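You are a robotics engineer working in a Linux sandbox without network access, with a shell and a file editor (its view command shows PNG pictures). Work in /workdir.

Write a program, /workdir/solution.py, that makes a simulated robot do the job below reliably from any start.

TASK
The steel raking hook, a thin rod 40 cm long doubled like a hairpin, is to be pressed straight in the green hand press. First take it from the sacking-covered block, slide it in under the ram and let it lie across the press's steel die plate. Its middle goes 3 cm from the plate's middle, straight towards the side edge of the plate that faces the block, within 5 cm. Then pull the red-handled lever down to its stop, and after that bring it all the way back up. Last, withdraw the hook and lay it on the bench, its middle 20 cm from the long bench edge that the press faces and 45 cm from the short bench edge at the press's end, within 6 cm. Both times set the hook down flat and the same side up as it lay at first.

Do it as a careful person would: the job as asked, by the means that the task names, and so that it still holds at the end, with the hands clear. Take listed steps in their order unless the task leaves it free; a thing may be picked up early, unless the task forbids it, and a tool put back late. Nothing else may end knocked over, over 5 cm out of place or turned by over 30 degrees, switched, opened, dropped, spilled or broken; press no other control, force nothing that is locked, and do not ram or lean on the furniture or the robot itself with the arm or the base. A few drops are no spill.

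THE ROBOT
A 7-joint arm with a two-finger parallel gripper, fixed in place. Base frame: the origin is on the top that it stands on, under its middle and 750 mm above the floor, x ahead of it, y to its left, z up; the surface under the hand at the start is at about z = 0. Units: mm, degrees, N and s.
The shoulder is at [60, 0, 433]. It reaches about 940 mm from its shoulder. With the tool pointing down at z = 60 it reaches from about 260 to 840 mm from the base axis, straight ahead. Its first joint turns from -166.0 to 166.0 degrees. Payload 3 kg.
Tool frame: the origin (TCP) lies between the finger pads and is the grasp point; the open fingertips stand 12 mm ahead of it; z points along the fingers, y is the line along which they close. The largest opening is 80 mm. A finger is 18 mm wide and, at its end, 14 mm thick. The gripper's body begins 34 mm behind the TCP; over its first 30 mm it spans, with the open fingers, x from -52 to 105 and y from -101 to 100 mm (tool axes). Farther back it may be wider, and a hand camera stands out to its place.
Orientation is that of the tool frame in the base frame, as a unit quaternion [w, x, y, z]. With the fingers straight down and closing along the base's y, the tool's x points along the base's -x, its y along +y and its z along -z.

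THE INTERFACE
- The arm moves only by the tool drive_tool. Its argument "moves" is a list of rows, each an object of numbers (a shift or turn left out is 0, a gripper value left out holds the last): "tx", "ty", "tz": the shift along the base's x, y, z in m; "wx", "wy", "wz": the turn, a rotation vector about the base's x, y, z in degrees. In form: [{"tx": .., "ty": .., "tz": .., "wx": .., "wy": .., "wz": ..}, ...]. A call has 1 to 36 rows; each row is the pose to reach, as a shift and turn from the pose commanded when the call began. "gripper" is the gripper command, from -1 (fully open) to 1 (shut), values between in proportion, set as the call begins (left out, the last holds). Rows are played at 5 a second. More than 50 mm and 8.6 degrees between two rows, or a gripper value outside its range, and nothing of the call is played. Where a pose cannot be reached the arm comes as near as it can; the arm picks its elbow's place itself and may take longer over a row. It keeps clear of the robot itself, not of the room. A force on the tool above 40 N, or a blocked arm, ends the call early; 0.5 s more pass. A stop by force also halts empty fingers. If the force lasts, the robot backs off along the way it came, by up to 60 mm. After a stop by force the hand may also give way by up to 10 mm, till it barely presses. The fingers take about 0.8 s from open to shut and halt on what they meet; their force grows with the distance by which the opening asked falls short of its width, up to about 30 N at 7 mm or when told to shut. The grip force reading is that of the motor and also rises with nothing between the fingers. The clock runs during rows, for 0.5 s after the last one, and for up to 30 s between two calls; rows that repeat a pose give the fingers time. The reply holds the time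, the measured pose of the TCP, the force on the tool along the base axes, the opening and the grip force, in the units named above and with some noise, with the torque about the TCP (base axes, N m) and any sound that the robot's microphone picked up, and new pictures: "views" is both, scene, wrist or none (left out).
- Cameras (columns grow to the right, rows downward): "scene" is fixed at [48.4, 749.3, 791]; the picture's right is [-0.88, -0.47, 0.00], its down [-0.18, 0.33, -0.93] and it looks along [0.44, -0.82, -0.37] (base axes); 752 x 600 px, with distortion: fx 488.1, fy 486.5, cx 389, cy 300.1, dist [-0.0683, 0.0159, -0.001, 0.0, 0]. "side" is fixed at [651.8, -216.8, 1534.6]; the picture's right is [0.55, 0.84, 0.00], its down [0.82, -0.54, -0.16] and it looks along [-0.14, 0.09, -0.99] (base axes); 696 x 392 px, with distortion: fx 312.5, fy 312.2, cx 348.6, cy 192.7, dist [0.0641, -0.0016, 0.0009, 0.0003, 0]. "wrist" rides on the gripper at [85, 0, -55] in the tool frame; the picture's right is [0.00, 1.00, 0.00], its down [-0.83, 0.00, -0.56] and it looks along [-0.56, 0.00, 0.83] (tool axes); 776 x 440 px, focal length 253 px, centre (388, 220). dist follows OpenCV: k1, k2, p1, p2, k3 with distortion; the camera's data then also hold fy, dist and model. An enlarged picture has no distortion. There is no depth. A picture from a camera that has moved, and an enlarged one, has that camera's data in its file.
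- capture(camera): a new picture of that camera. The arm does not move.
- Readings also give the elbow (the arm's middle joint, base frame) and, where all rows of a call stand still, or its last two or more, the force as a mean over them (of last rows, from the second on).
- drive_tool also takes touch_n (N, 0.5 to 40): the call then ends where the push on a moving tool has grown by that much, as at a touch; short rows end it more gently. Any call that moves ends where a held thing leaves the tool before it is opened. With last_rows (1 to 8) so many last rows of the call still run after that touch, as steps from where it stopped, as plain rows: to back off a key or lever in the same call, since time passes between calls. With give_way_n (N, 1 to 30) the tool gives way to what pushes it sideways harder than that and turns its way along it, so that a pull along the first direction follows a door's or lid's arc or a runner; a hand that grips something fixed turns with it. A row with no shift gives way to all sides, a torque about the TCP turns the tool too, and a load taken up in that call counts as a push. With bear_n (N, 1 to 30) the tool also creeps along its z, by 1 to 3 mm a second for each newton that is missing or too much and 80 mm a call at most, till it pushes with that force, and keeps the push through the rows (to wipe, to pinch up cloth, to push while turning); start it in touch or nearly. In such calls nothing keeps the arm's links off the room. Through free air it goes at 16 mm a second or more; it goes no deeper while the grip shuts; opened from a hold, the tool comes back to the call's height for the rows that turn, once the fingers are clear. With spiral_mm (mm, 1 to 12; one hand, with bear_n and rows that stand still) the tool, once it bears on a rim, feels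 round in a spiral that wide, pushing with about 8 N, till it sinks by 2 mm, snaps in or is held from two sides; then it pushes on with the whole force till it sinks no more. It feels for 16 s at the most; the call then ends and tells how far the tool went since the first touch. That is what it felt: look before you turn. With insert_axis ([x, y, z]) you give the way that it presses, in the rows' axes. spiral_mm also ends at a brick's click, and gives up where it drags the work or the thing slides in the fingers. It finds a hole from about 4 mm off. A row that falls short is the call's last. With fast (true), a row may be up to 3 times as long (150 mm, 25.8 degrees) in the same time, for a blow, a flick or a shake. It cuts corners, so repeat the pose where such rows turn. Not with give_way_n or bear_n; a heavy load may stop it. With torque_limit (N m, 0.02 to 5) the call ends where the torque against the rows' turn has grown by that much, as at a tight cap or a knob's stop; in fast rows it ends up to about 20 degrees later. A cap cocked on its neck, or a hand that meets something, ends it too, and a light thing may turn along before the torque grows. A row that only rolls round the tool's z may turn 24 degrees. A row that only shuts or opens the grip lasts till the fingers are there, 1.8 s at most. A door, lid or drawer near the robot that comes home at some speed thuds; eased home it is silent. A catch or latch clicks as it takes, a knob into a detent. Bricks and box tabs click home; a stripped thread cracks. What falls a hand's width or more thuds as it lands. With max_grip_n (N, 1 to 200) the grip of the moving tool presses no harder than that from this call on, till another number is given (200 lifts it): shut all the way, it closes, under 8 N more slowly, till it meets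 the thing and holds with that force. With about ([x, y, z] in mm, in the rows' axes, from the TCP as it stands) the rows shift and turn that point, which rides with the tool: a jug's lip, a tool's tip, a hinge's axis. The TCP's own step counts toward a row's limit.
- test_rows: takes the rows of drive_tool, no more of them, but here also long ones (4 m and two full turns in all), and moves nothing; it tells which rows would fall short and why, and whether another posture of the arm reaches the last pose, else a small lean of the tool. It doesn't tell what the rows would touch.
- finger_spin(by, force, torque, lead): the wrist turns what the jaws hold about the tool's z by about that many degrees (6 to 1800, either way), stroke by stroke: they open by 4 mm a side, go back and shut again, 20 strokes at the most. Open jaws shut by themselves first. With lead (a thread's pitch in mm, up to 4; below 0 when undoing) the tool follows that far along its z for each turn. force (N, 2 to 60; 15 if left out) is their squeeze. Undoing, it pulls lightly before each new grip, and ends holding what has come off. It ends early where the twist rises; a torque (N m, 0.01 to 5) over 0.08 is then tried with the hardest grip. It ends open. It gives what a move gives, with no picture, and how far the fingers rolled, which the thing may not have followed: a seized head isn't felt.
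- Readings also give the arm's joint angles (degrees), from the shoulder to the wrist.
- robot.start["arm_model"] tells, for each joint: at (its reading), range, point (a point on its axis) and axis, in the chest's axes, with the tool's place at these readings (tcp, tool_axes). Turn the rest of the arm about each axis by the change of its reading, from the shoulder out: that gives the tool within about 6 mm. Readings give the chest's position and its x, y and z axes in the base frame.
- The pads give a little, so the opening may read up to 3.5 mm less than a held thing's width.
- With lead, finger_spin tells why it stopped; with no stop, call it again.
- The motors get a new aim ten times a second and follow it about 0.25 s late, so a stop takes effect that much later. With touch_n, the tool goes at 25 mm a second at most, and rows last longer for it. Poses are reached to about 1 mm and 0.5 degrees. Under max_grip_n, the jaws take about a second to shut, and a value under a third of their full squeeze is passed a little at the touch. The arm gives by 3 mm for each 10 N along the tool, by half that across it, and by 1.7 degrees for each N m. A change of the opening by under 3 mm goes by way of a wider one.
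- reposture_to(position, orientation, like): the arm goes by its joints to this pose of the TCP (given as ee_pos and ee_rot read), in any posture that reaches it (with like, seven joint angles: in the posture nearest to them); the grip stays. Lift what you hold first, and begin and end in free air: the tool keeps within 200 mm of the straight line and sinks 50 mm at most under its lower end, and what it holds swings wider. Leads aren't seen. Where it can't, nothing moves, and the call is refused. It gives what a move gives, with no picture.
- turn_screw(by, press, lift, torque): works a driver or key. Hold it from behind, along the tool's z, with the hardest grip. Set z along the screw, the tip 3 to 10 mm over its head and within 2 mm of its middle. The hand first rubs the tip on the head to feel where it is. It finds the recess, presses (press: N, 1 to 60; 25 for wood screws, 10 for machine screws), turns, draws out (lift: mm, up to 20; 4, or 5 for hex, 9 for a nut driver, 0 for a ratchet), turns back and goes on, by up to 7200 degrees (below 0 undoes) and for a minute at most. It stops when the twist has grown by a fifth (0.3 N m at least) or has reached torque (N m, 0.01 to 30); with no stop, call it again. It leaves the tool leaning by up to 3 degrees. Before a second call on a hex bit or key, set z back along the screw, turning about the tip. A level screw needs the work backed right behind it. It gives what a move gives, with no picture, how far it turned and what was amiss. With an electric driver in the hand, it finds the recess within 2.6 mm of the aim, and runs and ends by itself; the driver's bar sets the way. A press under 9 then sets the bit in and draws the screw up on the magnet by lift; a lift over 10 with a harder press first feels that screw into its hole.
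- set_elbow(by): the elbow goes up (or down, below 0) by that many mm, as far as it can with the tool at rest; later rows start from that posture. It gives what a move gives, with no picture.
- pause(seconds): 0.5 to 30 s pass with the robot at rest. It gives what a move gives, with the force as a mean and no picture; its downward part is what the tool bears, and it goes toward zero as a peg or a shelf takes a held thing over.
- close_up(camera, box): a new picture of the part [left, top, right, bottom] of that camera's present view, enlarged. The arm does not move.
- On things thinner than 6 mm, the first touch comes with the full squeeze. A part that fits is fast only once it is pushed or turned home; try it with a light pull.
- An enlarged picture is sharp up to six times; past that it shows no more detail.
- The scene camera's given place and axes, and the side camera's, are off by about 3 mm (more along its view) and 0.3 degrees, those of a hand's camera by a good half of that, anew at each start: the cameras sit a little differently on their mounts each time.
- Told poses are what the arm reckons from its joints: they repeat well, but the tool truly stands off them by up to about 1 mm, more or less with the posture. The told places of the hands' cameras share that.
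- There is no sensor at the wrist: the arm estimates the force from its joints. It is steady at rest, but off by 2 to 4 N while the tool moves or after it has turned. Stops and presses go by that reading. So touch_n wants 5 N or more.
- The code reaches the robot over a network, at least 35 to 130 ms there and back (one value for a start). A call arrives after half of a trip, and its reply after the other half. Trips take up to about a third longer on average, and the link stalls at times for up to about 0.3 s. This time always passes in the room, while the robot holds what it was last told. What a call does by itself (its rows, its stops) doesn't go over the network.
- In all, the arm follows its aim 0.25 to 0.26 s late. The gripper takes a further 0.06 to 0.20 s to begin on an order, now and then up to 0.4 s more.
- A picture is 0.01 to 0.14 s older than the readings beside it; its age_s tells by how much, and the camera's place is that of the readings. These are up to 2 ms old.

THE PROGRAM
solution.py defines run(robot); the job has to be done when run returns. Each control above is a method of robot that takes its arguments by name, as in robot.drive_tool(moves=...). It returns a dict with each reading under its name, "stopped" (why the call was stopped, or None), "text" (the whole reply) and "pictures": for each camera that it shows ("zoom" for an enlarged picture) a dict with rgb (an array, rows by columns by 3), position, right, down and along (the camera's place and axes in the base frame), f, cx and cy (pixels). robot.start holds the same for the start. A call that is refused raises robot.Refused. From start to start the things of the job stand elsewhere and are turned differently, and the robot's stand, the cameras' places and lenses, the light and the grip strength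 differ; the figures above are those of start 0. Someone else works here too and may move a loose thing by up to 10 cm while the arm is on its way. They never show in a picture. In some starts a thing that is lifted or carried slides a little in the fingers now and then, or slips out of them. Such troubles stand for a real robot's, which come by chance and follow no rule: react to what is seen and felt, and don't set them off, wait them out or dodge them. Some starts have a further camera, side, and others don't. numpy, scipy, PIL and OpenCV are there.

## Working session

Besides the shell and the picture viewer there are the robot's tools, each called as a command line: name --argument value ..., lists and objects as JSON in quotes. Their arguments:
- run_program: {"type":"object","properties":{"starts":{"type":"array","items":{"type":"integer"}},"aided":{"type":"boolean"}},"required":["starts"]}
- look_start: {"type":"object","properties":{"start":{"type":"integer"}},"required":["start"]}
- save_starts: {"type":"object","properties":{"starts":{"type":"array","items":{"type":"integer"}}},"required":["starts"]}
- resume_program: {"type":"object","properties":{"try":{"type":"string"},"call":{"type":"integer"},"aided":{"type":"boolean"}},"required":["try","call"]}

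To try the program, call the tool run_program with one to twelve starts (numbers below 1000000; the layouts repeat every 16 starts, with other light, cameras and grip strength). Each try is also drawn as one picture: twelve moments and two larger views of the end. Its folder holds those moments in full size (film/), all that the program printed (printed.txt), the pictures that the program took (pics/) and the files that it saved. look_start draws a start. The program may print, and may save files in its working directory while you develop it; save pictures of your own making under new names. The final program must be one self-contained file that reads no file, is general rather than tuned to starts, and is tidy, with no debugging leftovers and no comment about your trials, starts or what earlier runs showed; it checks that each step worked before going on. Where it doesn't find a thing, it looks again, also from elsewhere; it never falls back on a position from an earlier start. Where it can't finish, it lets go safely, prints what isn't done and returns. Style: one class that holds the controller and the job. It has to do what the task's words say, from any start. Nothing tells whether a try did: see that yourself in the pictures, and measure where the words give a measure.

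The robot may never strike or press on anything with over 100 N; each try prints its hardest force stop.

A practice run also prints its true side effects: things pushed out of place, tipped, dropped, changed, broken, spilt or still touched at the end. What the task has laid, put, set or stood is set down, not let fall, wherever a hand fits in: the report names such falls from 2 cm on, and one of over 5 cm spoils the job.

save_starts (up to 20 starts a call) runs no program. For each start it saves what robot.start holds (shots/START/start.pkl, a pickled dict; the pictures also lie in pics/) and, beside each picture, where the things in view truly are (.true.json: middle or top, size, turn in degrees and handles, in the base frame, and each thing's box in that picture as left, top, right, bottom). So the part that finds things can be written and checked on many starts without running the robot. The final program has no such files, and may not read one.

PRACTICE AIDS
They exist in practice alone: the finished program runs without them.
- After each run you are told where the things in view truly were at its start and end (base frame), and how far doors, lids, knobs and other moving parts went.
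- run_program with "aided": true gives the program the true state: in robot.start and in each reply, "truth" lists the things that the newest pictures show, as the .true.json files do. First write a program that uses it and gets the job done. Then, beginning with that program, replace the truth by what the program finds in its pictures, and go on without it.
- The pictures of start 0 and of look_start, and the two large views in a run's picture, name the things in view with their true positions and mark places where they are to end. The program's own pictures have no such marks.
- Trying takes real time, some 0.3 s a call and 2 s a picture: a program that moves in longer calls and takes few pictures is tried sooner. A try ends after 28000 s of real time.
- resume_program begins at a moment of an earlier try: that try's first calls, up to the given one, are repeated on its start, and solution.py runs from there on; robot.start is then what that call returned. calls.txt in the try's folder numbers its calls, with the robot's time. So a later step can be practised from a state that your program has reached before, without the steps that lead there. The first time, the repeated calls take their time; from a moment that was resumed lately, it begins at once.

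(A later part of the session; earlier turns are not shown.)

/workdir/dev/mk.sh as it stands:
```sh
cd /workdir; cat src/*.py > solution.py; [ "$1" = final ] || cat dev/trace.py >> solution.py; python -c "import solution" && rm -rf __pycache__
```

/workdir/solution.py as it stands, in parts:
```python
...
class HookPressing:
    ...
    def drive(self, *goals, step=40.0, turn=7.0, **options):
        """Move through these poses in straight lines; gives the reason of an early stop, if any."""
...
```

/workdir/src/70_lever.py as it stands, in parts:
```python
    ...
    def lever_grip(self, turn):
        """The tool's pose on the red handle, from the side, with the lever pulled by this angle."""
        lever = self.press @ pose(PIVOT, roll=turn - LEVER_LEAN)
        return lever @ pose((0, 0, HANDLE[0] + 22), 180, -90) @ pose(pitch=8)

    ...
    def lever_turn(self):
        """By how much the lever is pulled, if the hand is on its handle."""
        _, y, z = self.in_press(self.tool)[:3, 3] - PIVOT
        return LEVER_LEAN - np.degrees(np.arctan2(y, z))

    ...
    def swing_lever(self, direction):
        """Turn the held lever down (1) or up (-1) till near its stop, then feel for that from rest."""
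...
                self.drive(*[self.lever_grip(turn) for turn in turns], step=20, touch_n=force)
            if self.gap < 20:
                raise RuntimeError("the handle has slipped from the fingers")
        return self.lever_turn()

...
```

```bash
cd /workdir; python - <<'EOF'
p='src/70_lever.py'; s=open(p).read()
if 'swing = np.linspace(2, 80, 33)' in s:
    old=s[s.index('        swing = np.linspace(2, 80, 33)'):s.index('            if self.gap < 20:')]
    new='''        swing = (80 if direction > 0 else 2, 2.4, 26)
        creep = (92, 0.25, 22) if direction > 0 else (-3, 0.2, 8)
        for end, pace, force in [swing] * 3 + [creep] * 2:
            left = (end - self.lever_turn()) * direction
            if 1 < left < 60 * pace:
                turns = np.linspace(self.lever_turn(), end, int(left / pace) + 2)[1:]
                self.drive(*[self.lever_grip(turn) for turn in turns], step=20, touch_n=force)
'''
    open(p,'w').write(s.replace(old,new))
EOF
sh dev/mk.sh final; grep -A13 "def swing_lever" solution.py; md5sum solution.py
```

```text
    def swing_lever(self, direction):
        """Turn the held lever down (1) or up (-1) till near its stop, then feel for that from rest."""
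        swing = (80 if direction > 0 else 2, 2.4, 26)
        creep = (92, 0.25, 22) if direction > 0 else (-3, 0.2, 8)
        for end, pace, force in [swing] * 3 + [creep] * 2:
            left = (end - self.lever_turn()) * direction
            if 1 < left < 60 * pace:
                turns = np.linspace(self.lever_turn(), end, int(left / pace) + 2)[1:]
                self.drive(*[self.lever_grip(turn) for turn in turns], step=20, touch_n=force)
            if self.gap < 20:
                raise RuntimeError("the handle has slipped from the fingers")
        return self.lever_turn()

    def work_lever(self):
8d0fe196a1bdbf1d5807de81d06869b3  solution.py
```

run_program --starts '[4003]'

```text
start 4003: the program ran to its end; ended at 305 s after 144 calls; force stops 0; side effects: none; picture: runs/043_start4003/film.png
truly, at the start (base frame, mm): raking hook middle [523.0, 199.0, 188.0], turned -40.0 degrees; press die top [799.0, -247.0, 62.0], turned -45.0 degrees; press lever middle [929.0, -211.0, 456.0], turned to -0.0 degrees (shut 0.0, open 85.0); bench's press end top [516.0, -474.0, 0.0], turned -45.0 degrees
truly, at the end (base frame, mm): raking hook middle [545.0, -445.0, 3.0], turned -43.0 degrees; press die top [799.0, -247.0, 62.0], turned -45.0 degrees; press lever middle [929.0, -211.0, 456.0], turned to -0.0 degrees (shut 0.0, open 85.0); bench's press end top [516.0, -474.0, 0.0], turned -45.0 degrees; press ram middle [799.0, -247.0, 281.0], slid to 0.0 (shut 0.0, open 86.0)
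truly, parts that move: press lever turns from 0 (shut) to 85 (open) degrees: -0 at the start, -0 to 81.8 on the way, -0 at the end; press ram slides from 0 (shut) to 86 (open) mm: -0 at the start, -0 to 82.7 on the way, 0 at the end; hinge's free leaf turns from 178 (shut) to 0 (open) degrees: -0 at the start, -0 to -0 on the way, -0 at the end; hinge's free leaf turns from 178 (shut) to 0 (open) degrees: -0 at the start, -0 to -0 on the way, -0 at the end; hinge's free leaf turns from 178 (shut) to 0 (open) degrees: -0 at the start, -0 to -0 on the way, -0 at the end
hook lies across the die plate, 4 mm from its place
lever pulled by 81 degrees and brought back up
hook lies on the bench, 3 mm from its place
done
```

run_program --starts '[128,129,130,131,132,133,134,136,137,138,140,141]'

```text
start 128: the program ran to its end; ended at 306 s after 146 calls; force stops 0; side effects: none; picture: runs/044_start128/film.png
truly, at the start (base frame, mm): raking hook middle [532.0, 199.0, 188.0], turned -24.0 degrees; press die top [799.0, -247.0, 62.0], turned -45.0 degrees; press lever middle [929.0, -211.0, 456.0], turned to -0.0 degrees (shut 0.0, open 85.0); bench's press end top [516.0, -474.0, 0.0], turned -45.0 degrees
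truly, at the end (base frame, mm): raking hook middle [553.0, -431.0, 3.0], turned -43.0 degrees; press die top [799.0, -247.0, 62.0], turned -45.0 degrees; press lever middle [929.0, -211.0, 456.0], turned to -0.0 degrees (shut 0.0, open 85.0); bench's press end top [516.0, -474.0, 0.0], turned -45.0 degrees; press ram middle [799.0, -247.0, 281.0], slid to 0.0 (shut 0.0, open 86.0)
truly, parts that move: press lever turns from 0 (shut) to 85 (open) degrees: -0 at the start, -0 to 81.8 on the way, -0 at the end; press ram slides from 0 (shut) to 86 (open) mm: -0 at the start, -0 to 82.8 on the way, 0 at the end; hinge's free leaf turns from 178 (shut) to 0 (open) degrees: -0 at the start, -0 to -0 on the way, -0 at the end; hinge's free leaf turns from 178 (shut) to 0 (open) degrees: -0 at the start, -0 to -0 on the way, -0 at the end; hinge's free leaf turns from 178 (shut) to 0 (open) degrees: -0 at the start, -0 to -0 on the way, -0 at the end
hook lies across the die plate, 0 mm from its place
lever pulled by 82 degrees and brought back up
hook lies on the bench, 2 mm from its place
done

start 129: the program ran to its end; ended at 302 s after 142 calls; force stops 0; side effects: none; picture: runs/044_start129/film.png
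truly, at the start (base frame, mm): raking hook middle [585.0, 250.0, 188.0], turned -43.0 degrees; press die top [799.0, -247.0, 62.0], turned -45.0 degrees; press lever middle [929.0, -211.0, 456.0], turned to -0.0 degrees (shut 0.0, open 85.0); bench's press end top [516.0, -474.0, 0.0], turned -45.0 degrees
truly, at the end (base frame, mm): raking hook middle [550.0, -438.0, 3.0], turned -43.0 degrees; press die top [799.0, -247.0, 62.0], turned -45.0 degrees; press lever middle [929.0, -211.0, 456.0], turned to -0.0 degrees (shut 0.0, open 85.0); bench's press end top [516.0, -474.0, 0.0], turned -45.0 degrees; press ram middle [799.0, -247.0, 281.0], slid to 0.0 (shut 0.0, open 86.0)
truly, parts that move: press lever turns from 0 (shut) to 85 (open) degrees: -0 at the start, -0 to 81.8 on the way, -0 at the end; press ram slides from 0 (shut) to 86 (open) mm: -0 at the start, -0 to 82.7 on the way, 0 at the end; hinge's free leaf turns from 178 (shut) to 0 (open) degrees: -0 at the start, -0 to -0 on the way, -0 at the end; hinge's free leaf turns from 178 (shut) to 0 (open) degrees: -0 at the start, -0 to -0 on the way, -0 at the end; hinge's free leaf turns from 178 (shut) to 0 (open) degrees: -0 at the start, -0 to -0 on the way, -0 at the end
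hook lies across the die plate, 2 mm from its place
lever pulled by 82 degrees and brought back up
hook lies on the bench, 2 mm from its place
done

start 130: the program ran to its end; ended at 299 s after 144 calls; force stops 0; side effects: none; picture: runs/044_start130/film.png
truly, at the start (base frame, mm): raking hook middle [498.0, 234.0, 188.0], turned -57.0 degrees; press die top [799.0, -247.0, 62.0], turned -45.0 degrees; press lever middle [929.0, -211.0, 456.0], turned to -0.0 degrees (shut 0.0, open 85.0); bench's press end top [516.0, -474.0, 0.0], turned -45.0 degrees
truly, at the end (base frame, mm): raking hook middle [549.0, -439.0, 3.0], turned -44.0 degrees; press die top [799.0, -247.0, 62.0], turned -45.0 degrees; press lever middle [929.0, -211.0, 456.0], turned to -0.0 degrees (shut 0.0, open 85.0); bench's press end top [516.0, -474.0, 0.0], turned -45.0 degrees; press ram middle [799.0, -247.0, 281.0], slid to 0.0 (shut 0.0, open 86.0)
truly, parts that move: press lever turns from 0 (shut) to 85 (open) degrees: -0 at the start, -0 to 81.7 on the way, -0 at the end; press ram slides from 0 (shut) to 86 (open) mm: -0 at the start, -0 to 82.7 on the way, 0 at the end; hinge's free leaf turns from 178 (shut) to 0 (open) degrees: -0 at the start, -0 to -0 on the way, -0 at the end; hinge's free leaf turns from 178 (shut) to 0 (open) degrees: -0 at the start, -0 to -0 on the way, -0 at the end; hinge's free leaf turns from 178 (shut) to 0 (open) degrees: -0 at the start, -0 to -0 on the way, -0 at the end
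hook lies across the die plate, 2 mm from its place
lever pulled by 81 degrees and brought back up
hook lies on the bench, 2 mm from its place
done

start 131: the program ran to its end; ended at 309 s after 147 calls; force stops 0; side effects: none; picture: runs/044_start131/film.png
truly, at the start (base frame, mm): raking hook middle [523.0, 199.0, 188.0], turned -40.0 degrees; press die top [799.0, -247.0, 62.0], turned -45.0 degrees; press lever middle [929.0, -211.0, 456.0], turned to -0.0 degrees (shut 0.0, open 85.0); bench's press end top [516.0, -474.0, 0.0], turned -45.0 degrees
truly, at the end (base frame, mm): raking hook middle [555.0, -449.0, 3.0], turned -43.0 degrees; press die top [799.0, -247.0, 62.0], turned -45.0 degrees; press lever middle [929.0, -211.0, 456.0], turned to -0.0 degrees (shut 0.0, open 85.0); bench's press end top [516.0, -474.0, 0.0], turned -45.0 degrees; press ram middle [799.0, -247.0, 281.0], slid to 0.0 (shut 0.0, open 86.0)
truly, parts that move: press lever turns from 0 (shut) to 85 (open) degrees: -0 at the start, -0 to 81.7 on the way, -0 at the end; press ram slides from 0 (shut) to 86 (open) mm: -0 at the start, -0 to 82.7 on the way, 0 at the end; hinge's free leaf turns from 178 (shut) to 0 (open) degrees: -0 at the start, -0 to -0 on the way, -0 at the end; hinge's free leaf turns from 178 (shut) to 0 (open) degrees: -0 at the start, -0 to -0 on the way, -0 at the end; hinge's free leaf turns from 178 (shut) to 0 (open) degrees: -0 at the start, -0 to -0 on the way, -0 at the end
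hook lies across the die plate, 2 mm from its place
lever pulled by 82 degrees and brought back up
hook lies on the bench, 3 mm from its place
done

start 132: the program ran to its end; ended at 297 s after 143 calls; force stops 0; side effects: none; picture: runs/044_start132/film.png
truly, at the start (base frame, mm): raking hook middle [457.0, 208.0, 188.0], turned -51.0 degrees; press die top [799.0, -247.0, 62.0], turned -45.0 degrees; press lever middle [929.0, -211.0, 456.0], turned to -0.0 degrees (shut 0.0, open 85.0); bench's press end top [516.0, -474.0, 0.0], turned -45.0 degrees
truly, at the end (base frame, mm): raking hook middle [551.0, -443.0, 3.0], turned -43.0 degrees; press die top [799.0, -247.0, 62.0], turned -45.0 degrees; press lever middle [929.0, -211.0, 456.0], turned to -0.0 degrees (shut 0.0, open 85.0); bench's press end top [516.0, -474.0, 0.0], turned -45.0 degrees; press ram middle [799.0, -247.0, 281.0], slid to 0.0 (shut 0.0, open 86.0)
truly, parts that move: press lever turns from 0 (shut) to 85 (open) degrees: -0 at the start, -0 to 81.8 on the way, -0 at the end; press ram slides from 0 (shut) to 86 (open) mm: -0 at the start, -0 to 82.7 on the way, 0 at the end; hinge's free leaf turns from 178 (shut) to 0 (open) degrees: -0 at the start, -0 to -0 on the way, -0 at the end; hinge's free leaf turns from 178 (shut) to 0 (open) degrees: -0 at the start, -0 to -0 on the way, -0 at the end; hinge's free leaf turns from 178 (shut) to 0 (open) degrees: -0 at the start, -0 to -0 on the way, -0 at the end
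hook lies across the die plate, 3 mm from its place
lever pulled by 82 degrees and brought back up
hook lies on the bench, 1 mm from its place
done

start 133: the program ran to its end; ended at 300 s after 143 calls; force stops 0; side effects: none; picture: runs/044_start133/film.png
truly, at the start (base frame, mm): raking hook middle [440.0, 235.0, 188.0], turned -49.0 degrees; press die top [799.0, -247.0, 62.0], turned -45.0 degrees; press lever middle [929.0, -211.0, 456.0], turned to -0.0 degrees (shut 0.0, open 85.0); bench's press end top [516.0, -474.0, 0.0], turned -45.0 degrees
truly, at the end (base frame, mm): raking hook middle [553.0, -450.0, 3.0], turned -43.0 degrees; press die top [799.0, -247.0, 62.0], turned -45.0 degrees; press lever middle [929.0, -211.0, 456.0], turned to -0.0 degrees (shut 0.0, open 85.0); bench's press end top [516.0, -474.0, 0.0], turned -45.0 degrees; press ram middle [799.0, -247.0, 281.0], slid to 0.0 (shut 0.0, open 86.0)
truly, parts that move: press lever turns from 0 (shut) to 85 (open) degrees: -0 at the start, -0 to 81.8 on the way, -0 at the end; press ram slides from 0 (shut) to 86 (open) mm: -0 at the start, -0 to 82.8 on the way, 0 at the end; hinge's free leaf turns from 178 (shut) to 0 (open) degrees: -0 at the start, -0 to -0 on the way, -0 at the end; hinge's free leaf turns from 178 (shut) to 0 (open) degrees: -0 at the start, -0 to -0 on the way, -0 at the end; hinge's free leaf turns from 178 (shut) to 0 (open) degrees: -0 at the start, -0 to -0 on the way, -0 at the end
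hook lies across the die plate, 2 mm from its place
lever pulled by 82 degrees and brought back up
hook lies on the bench, 1 mm from its place
done

start 134: the program ran to its end; ended at 298 s after 143 calls; force stops 0; side effects: none; picture: runs/044_start134/film.png
truly, at the start (base frame, mm): raking hook middle [503.0, 190.0, 188.0], turned -42.0 degrees; press die top [799.0, -247.0, 62.0], turned -45.0 degrees; press lever middle [929.0, -211.0, 456.0], turned to -0.0 degrees (shut 0.0, open 85.0); bench's press end top [516.0, -474.0, 0.0], turned -45.0 degrees
truly, at the end (base frame, mm): raking hook middle [552.0, -439.0, 3.0], turned -43.0 degrees; press die top [799.0, -247.0, 62.0], turned -45.0 degrees; press lever middle [929.0, -211.0, 456.0], turned to -0.0 degrees (shut 0.0, open 85.0); bench's press end top [516.0, -474.0, 0.0], turned -45.0 degrees; press ram middle [799.0, -247.0, 281.0], slid to 0.0 (shut 0.0, open 86.0)
truly, parts that move: press lever turns from 0 (shut) to 85 (open) degrees: -0 at the start, -0 to 81.8 on the way, -0 at the end; press ram slides from 0 (shut) to 86 (open) mm: -0 at the start, -0 to 82.8 on the way, 0 at the end; hinge's free leaf turns from 178 (shut) to 0 (open) degrees: -0 at the start, -0 to -0 on the way, -0 at the end; hinge's free leaf turns from 178 (shut) to 0 (open) degrees: -0 at the start, -0 to -0 on the way, -0 at the end; hinge's free leaf turns from 178 (shut) to 0 (open) degrees: -0 at the start, -0 to -0 on the way, -0 at the end
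hook lies across the die plate, 1 mm from its place
lever pulled by 82 degrees and brought back up
hook lies on the bench, 2 mm from its place
done

start 136: the program ran to its end; ended at 301 s after 146 calls; force stops 0; side effects: none; picture: runs/044_start136/film.png
truly, at the start (base frame, mm): raking hook middle [479.0, 167.0, 188.0], turned -44.0 degrees; press die top [799.0, -247.0, 62.0], turned -45.0 degrees; press lever middle [929.0, -211.0, 456.0], turned to -0.0 degrees (shut 0.0, open 85.0); bench's press end top [516.0, -474.0, 0.0], turned -45.0 degrees
truly, at the end (base frame, mm): raking hook middle [549.0, -440.0, 3.0], turned -43.0 degrees; press die top [799.0, -247.0, 62.0], turned -45.0 degrees; press lever middle [929.0, -211.0, 456.0], turned to -0.0 degrees (shut 0.0, open 85.0); bench's press end top [516.0, -474.0, 0.0], turned -45.0 degrees; press ram middle [799.0, -247.0, 281.0], slid to 0.0 (shut 0.0, open 86.0)
truly, parts that move: press lever turns from 0 (shut) to 85 (open) degrees: -0 at the start, -0 to 81.8 on the way, -0 at the end; press ram slides from 0 (shut) to 86 (open) mm: -0 at the start, -0 to 82.7 on the way, 0 at the end; hinge's free leaf turns from 178 (shut) to 0 (open) degrees: -0 at the start, -0 to -0 on the way, -0 at the end
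hook lies across the die plate, 1 mm from its place
lever pulled by 81 degrees and brought back up
hook lies on the bench, 3 mm from its place
done

start 137: the program ran to its end; ended at 294 s after 143 calls; force stops 0; side effects: none; picture: runs/044_start137/film.png
truly, at the start (base frame, mm): raking hook middle [580.0, 245.0, 188.0], turned -42.0 degrees; press die top [799.0, -247.0, 62.0], turned -45.0 degrees; press lever middle [929.0, -211.0, 456.0], turned to -0.0 degrees (shut 0.0, open 85.0); bench's press end top [516.0, -474.0, 0.0], turned -45.0 degrees
truly, at the end (base frame, mm): raking hook middle [550.0, -442.0, 3.0], turned -43.0 degrees; press die top [799.0, -247.0, 62.0], turned -45.0 degrees; press lever middle [929.0, -211.0, 456.0], turned to -0.0 degrees (shut 0.0, open 85.0); bench's press end top [516.0, -474.0, 0.0], turned -45.0 degrees; press ram middle [799.0, -247.0, 281.0], slid to 0.0 (shut 0.0, open 86.0)
truly, parts that move: press lever turns from 0 (shut) to 85 (open) degrees: -0 at the start, -0 to 81.9 on the way, -0 at the end; press ram slides from 0 (shut) to 86 (open) mm: -0 at the start, -0 to 82.9 on the way, 0 at the end
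hook lies across the die plate, 1 mm from its place
lever pulled by 82 degrees and brought back up
hook lies on the bench, 1 mm from its place
done

start 138: the program ran to its end; ended at 291 s after 142 calls; force stops 0; side effects: none; picture: runs/044_start138/film.png
truly, at the start (base frame, mm): raking hook middle [534.0, 201.0, 188.0], turned -36.0 degrees; press die top [799.0, -247.0, 62.0], turned -45.0 degrees; press lever middle [929.0, -211.0, 456.0], turned to -0.0 degrees (shut 0.0, open 85.0); bench's press end top [516.0, -474.0, 0.0], turned -45.0 degrees
truly, at the end (base frame, mm): raking hook middle [552.0, -438.0, 3.0], turned -43.0 degrees; press die top [799.0, -247.0, 62.0], turned -45.0 degrees; press lever middle [929.0, -211.0, 456.0], turned to -0.0 degrees (shut 0.0, open 85.0); bench's press end top [516.0, -474.0, 0.0], turned -45.0 degrees; press ram middle [799.0, -247.0, 281.0], slid to 0.0 (shut 0.0, open 86.0)
truly, parts that move: press lever turns from 0 (shut) to 85 (open) degrees: -0 at the start, -0 to 81.9 on the way, -0 at the end; press ram slides from 0 (shut) to 86 (open) mm: -0 at the start, -0 to 82.9 on the way, 0 at the end; hinge's free leaf turns from 178 (shut) to 0 (open) degrees: -0 at the start, -0 to -0 on the way, -0 at the end; hinge's free leaf turns from 178 (shut) to 0 (open) degrees: -0 at the start, -0 to -0 on the way, -0 at the end; hinge's free leaf turns from 178 (shut) to 0 (open) degrees: -0 at the start, -0 to -0 on the way, -0 at the end
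hook lies across the die plate, 2 mm from its place
lever pulled by 82 degrees and brought back up
hook lies on the bench, 3 mm from its place
done

start 140: the program ran to its end; ended at 304 s after 144 calls; force stops 0; side effects: none; picture: runs/044_start140/film.png
truly, at the start (base frame, mm): raking hook middle [463.0, 229.0, 188.0], turned -40.0 degrees; press die top [799.0, -247.0, 62.0], turned -45.0 degrees; press lever middle [929.0, -211.0, 456.0], turned to -0.0 degrees (shut 0.0, open 85.0); bench's press end top [516.0, -474.0, 0.0], turned -45.0 degrees
truly, at the end (base frame, mm): raking hook middle [550.0, -444.0, 3.0], turned -44.0 degrees; press die top [799.0, -247.0, 62.0], turned -45.0 degrees; press lever middle [929.0, -211.0, 456.0], turned to -0.0 degrees (shut 0.0, open 85.0); bench's press end top [516.0, -474.0, 0.0], turned -45.0 degrees; press ram middle [799.0, -247.0, 281.0], slid to 0.0 (shut 0.0, open 86.0)
truly, parts that move: press lever turns from 0 (shut) to 85 (open) degrees: -0 at the start, -0 to 81.8 on the way, -0 at the end; press ram slides from 0 (shut) to 86 (open) mm: -0 at the start, -0 to 82.7 on the way, 0 at the end; hinge's free leaf turns from 178 (shut) to 0 (open) degrees: -0 at the start, -0 to -0 on the way, -0 at the end; hinge's free leaf turns from 178 (shut) to 0 (open) degrees: -0 at the start, -0 to -0 on the way, -0 at the end; hinge's free leaf turns from 178 (shut) to 0 (open) degrees: -0 at the start, -0 to -0 on the way, -0 at the end
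hook lies across the die plate, 1 mm from its place
lever pulled by 82 degrees and brought back up
hook lies on the bench, 2 mm from its place
done

start 141: the program ran to its end; ended at 302 s after 142 calls; force stops 0; side effects: none; picture: runs/044_start141/film.png
truly, at the start (base frame, mm): raking hook middle [524.0, 248.0, 188.0], turned -43.0 degrees; press die top [799.0, -247.0, 62.0], turned -45.0 degrees; press lever middle [929.0, -211.0, 456.0], turned to -0.0 degrees (shut 0.0, open 85.0); bench's press end top [516.0, -474.0, 0.0], turned -45.0 degrees
truly, at the end (base frame, mm): raking hook middle [548.0, -435.0, 3.0], turned -43.0 degrees; press die top [799.0, -247.0, 62.0], turned -45.0 degrees; press lever middle [929.0, -211.0, 456.0], turned to -0.0 degrees (shut 0.0, open 85.0); bench's press end top [516.0, -474.0, 0.0], turned -45.0 degrees; press ram middle [799.0, -247.0, 281.0], slid to 0.0 (shut 0.0, open 86.0)
truly, parts that move: press lever turns from 0 (shut) to 85 (open) degrees: -0 at the start, -0 to 81.9 on the way, -0 at the end; press ram slides from 0 (shut) to 86 (open) mm: -0 at the start, -0 to 82.8 on the way, 0 at the end
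hook lies across the die plate, 1 mm from its place
lever pulled by 82 degrees and brought back up
hook lies on the bench, 4 mm from its place
done
```

```bash
cd /workdir; md5sum solution.py runs/044_start141/solution.py; grep -c -i -E "trace|pickle|open\(|truth|debug|TODO" solution.py; grep -n "^import\|^from\|^class \|^def run" solution.py; python - <<'EOF'
import numpy as np
ends=[(545,-445),(553,-431),(550,-438),(549,-439),(555,-449),(551,-443),(553,-450),(552,-439),(549,-440),(550,-442),(552,-438),(550,-444),(548,-435)]
print(max(np.hypot(x-545,y+445) for x,y in ends))
EOF
for r in 027 028 029 033 034 035 036 037 039 040 041 042; do echo -n "$r:$(ls -d runs/${r}_* | wc -l)/$(grep -l '^done' runs/${r}_*/printed.txt | wc -l) "; done
```

```text
8d0fe196a1bdbf1d5807de81d06869b3  solution.py
8d0fe196a1bdbf1d5807de81d06869b3  runs/044_start141/solution.py
0
8:import cv2
9:import numpy as np
10:from scipy.ndimage import median_filter
11:from scipy.spatial.transform import Rotation
177:class HookPressing:
1137:def run(robot):
16.1245154965971
027:12/0 028:2/2 029:2/2 033:2/2 034:12/12 035:4/4 036:12/11 037:12/12 039:3/3 040:12/12 041:12/12 042:12/12 
```

View /workdir/runs/044_start128/film.png

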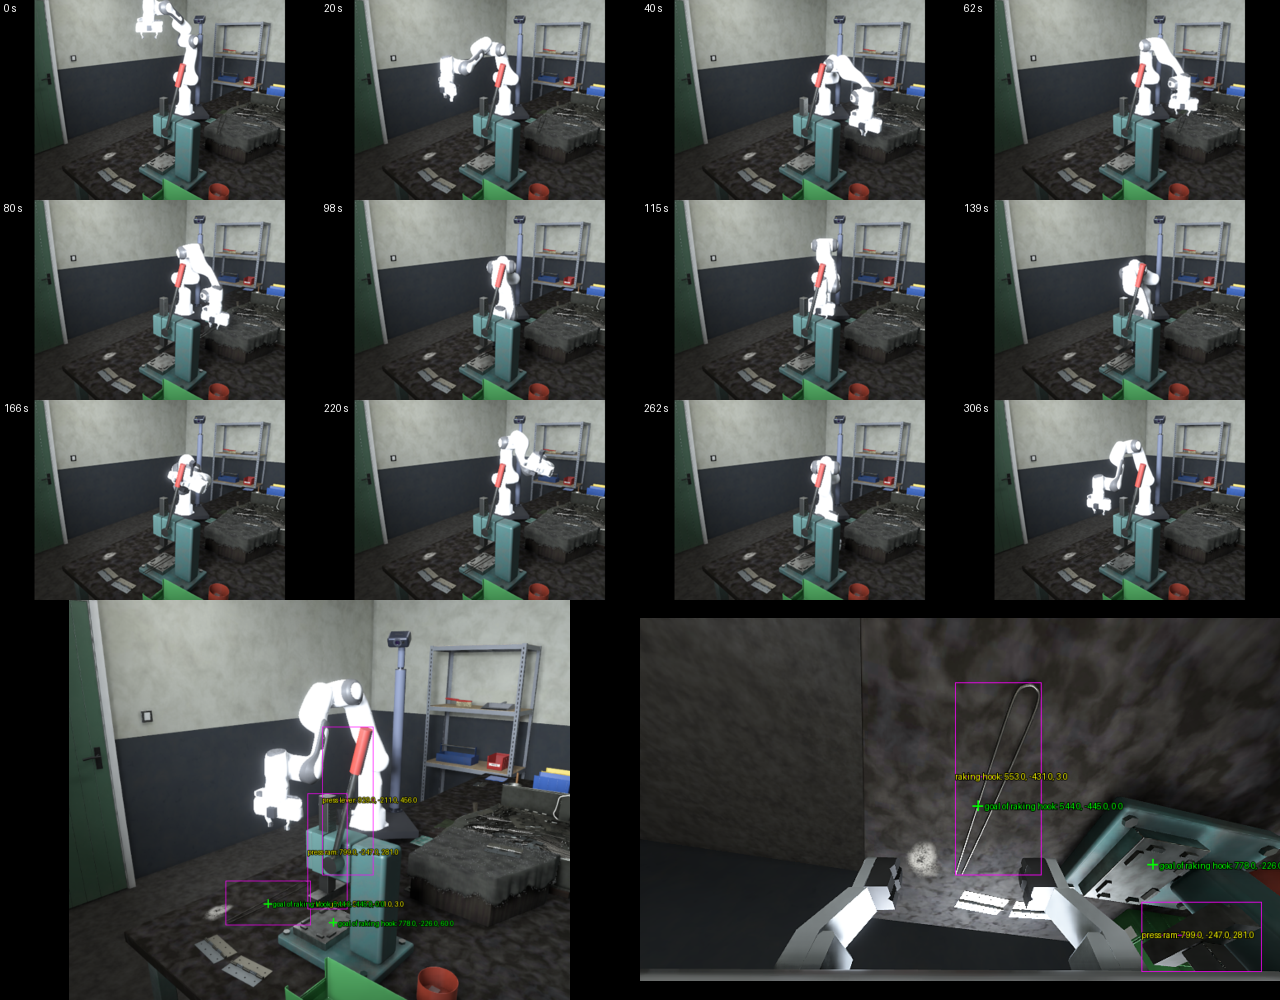

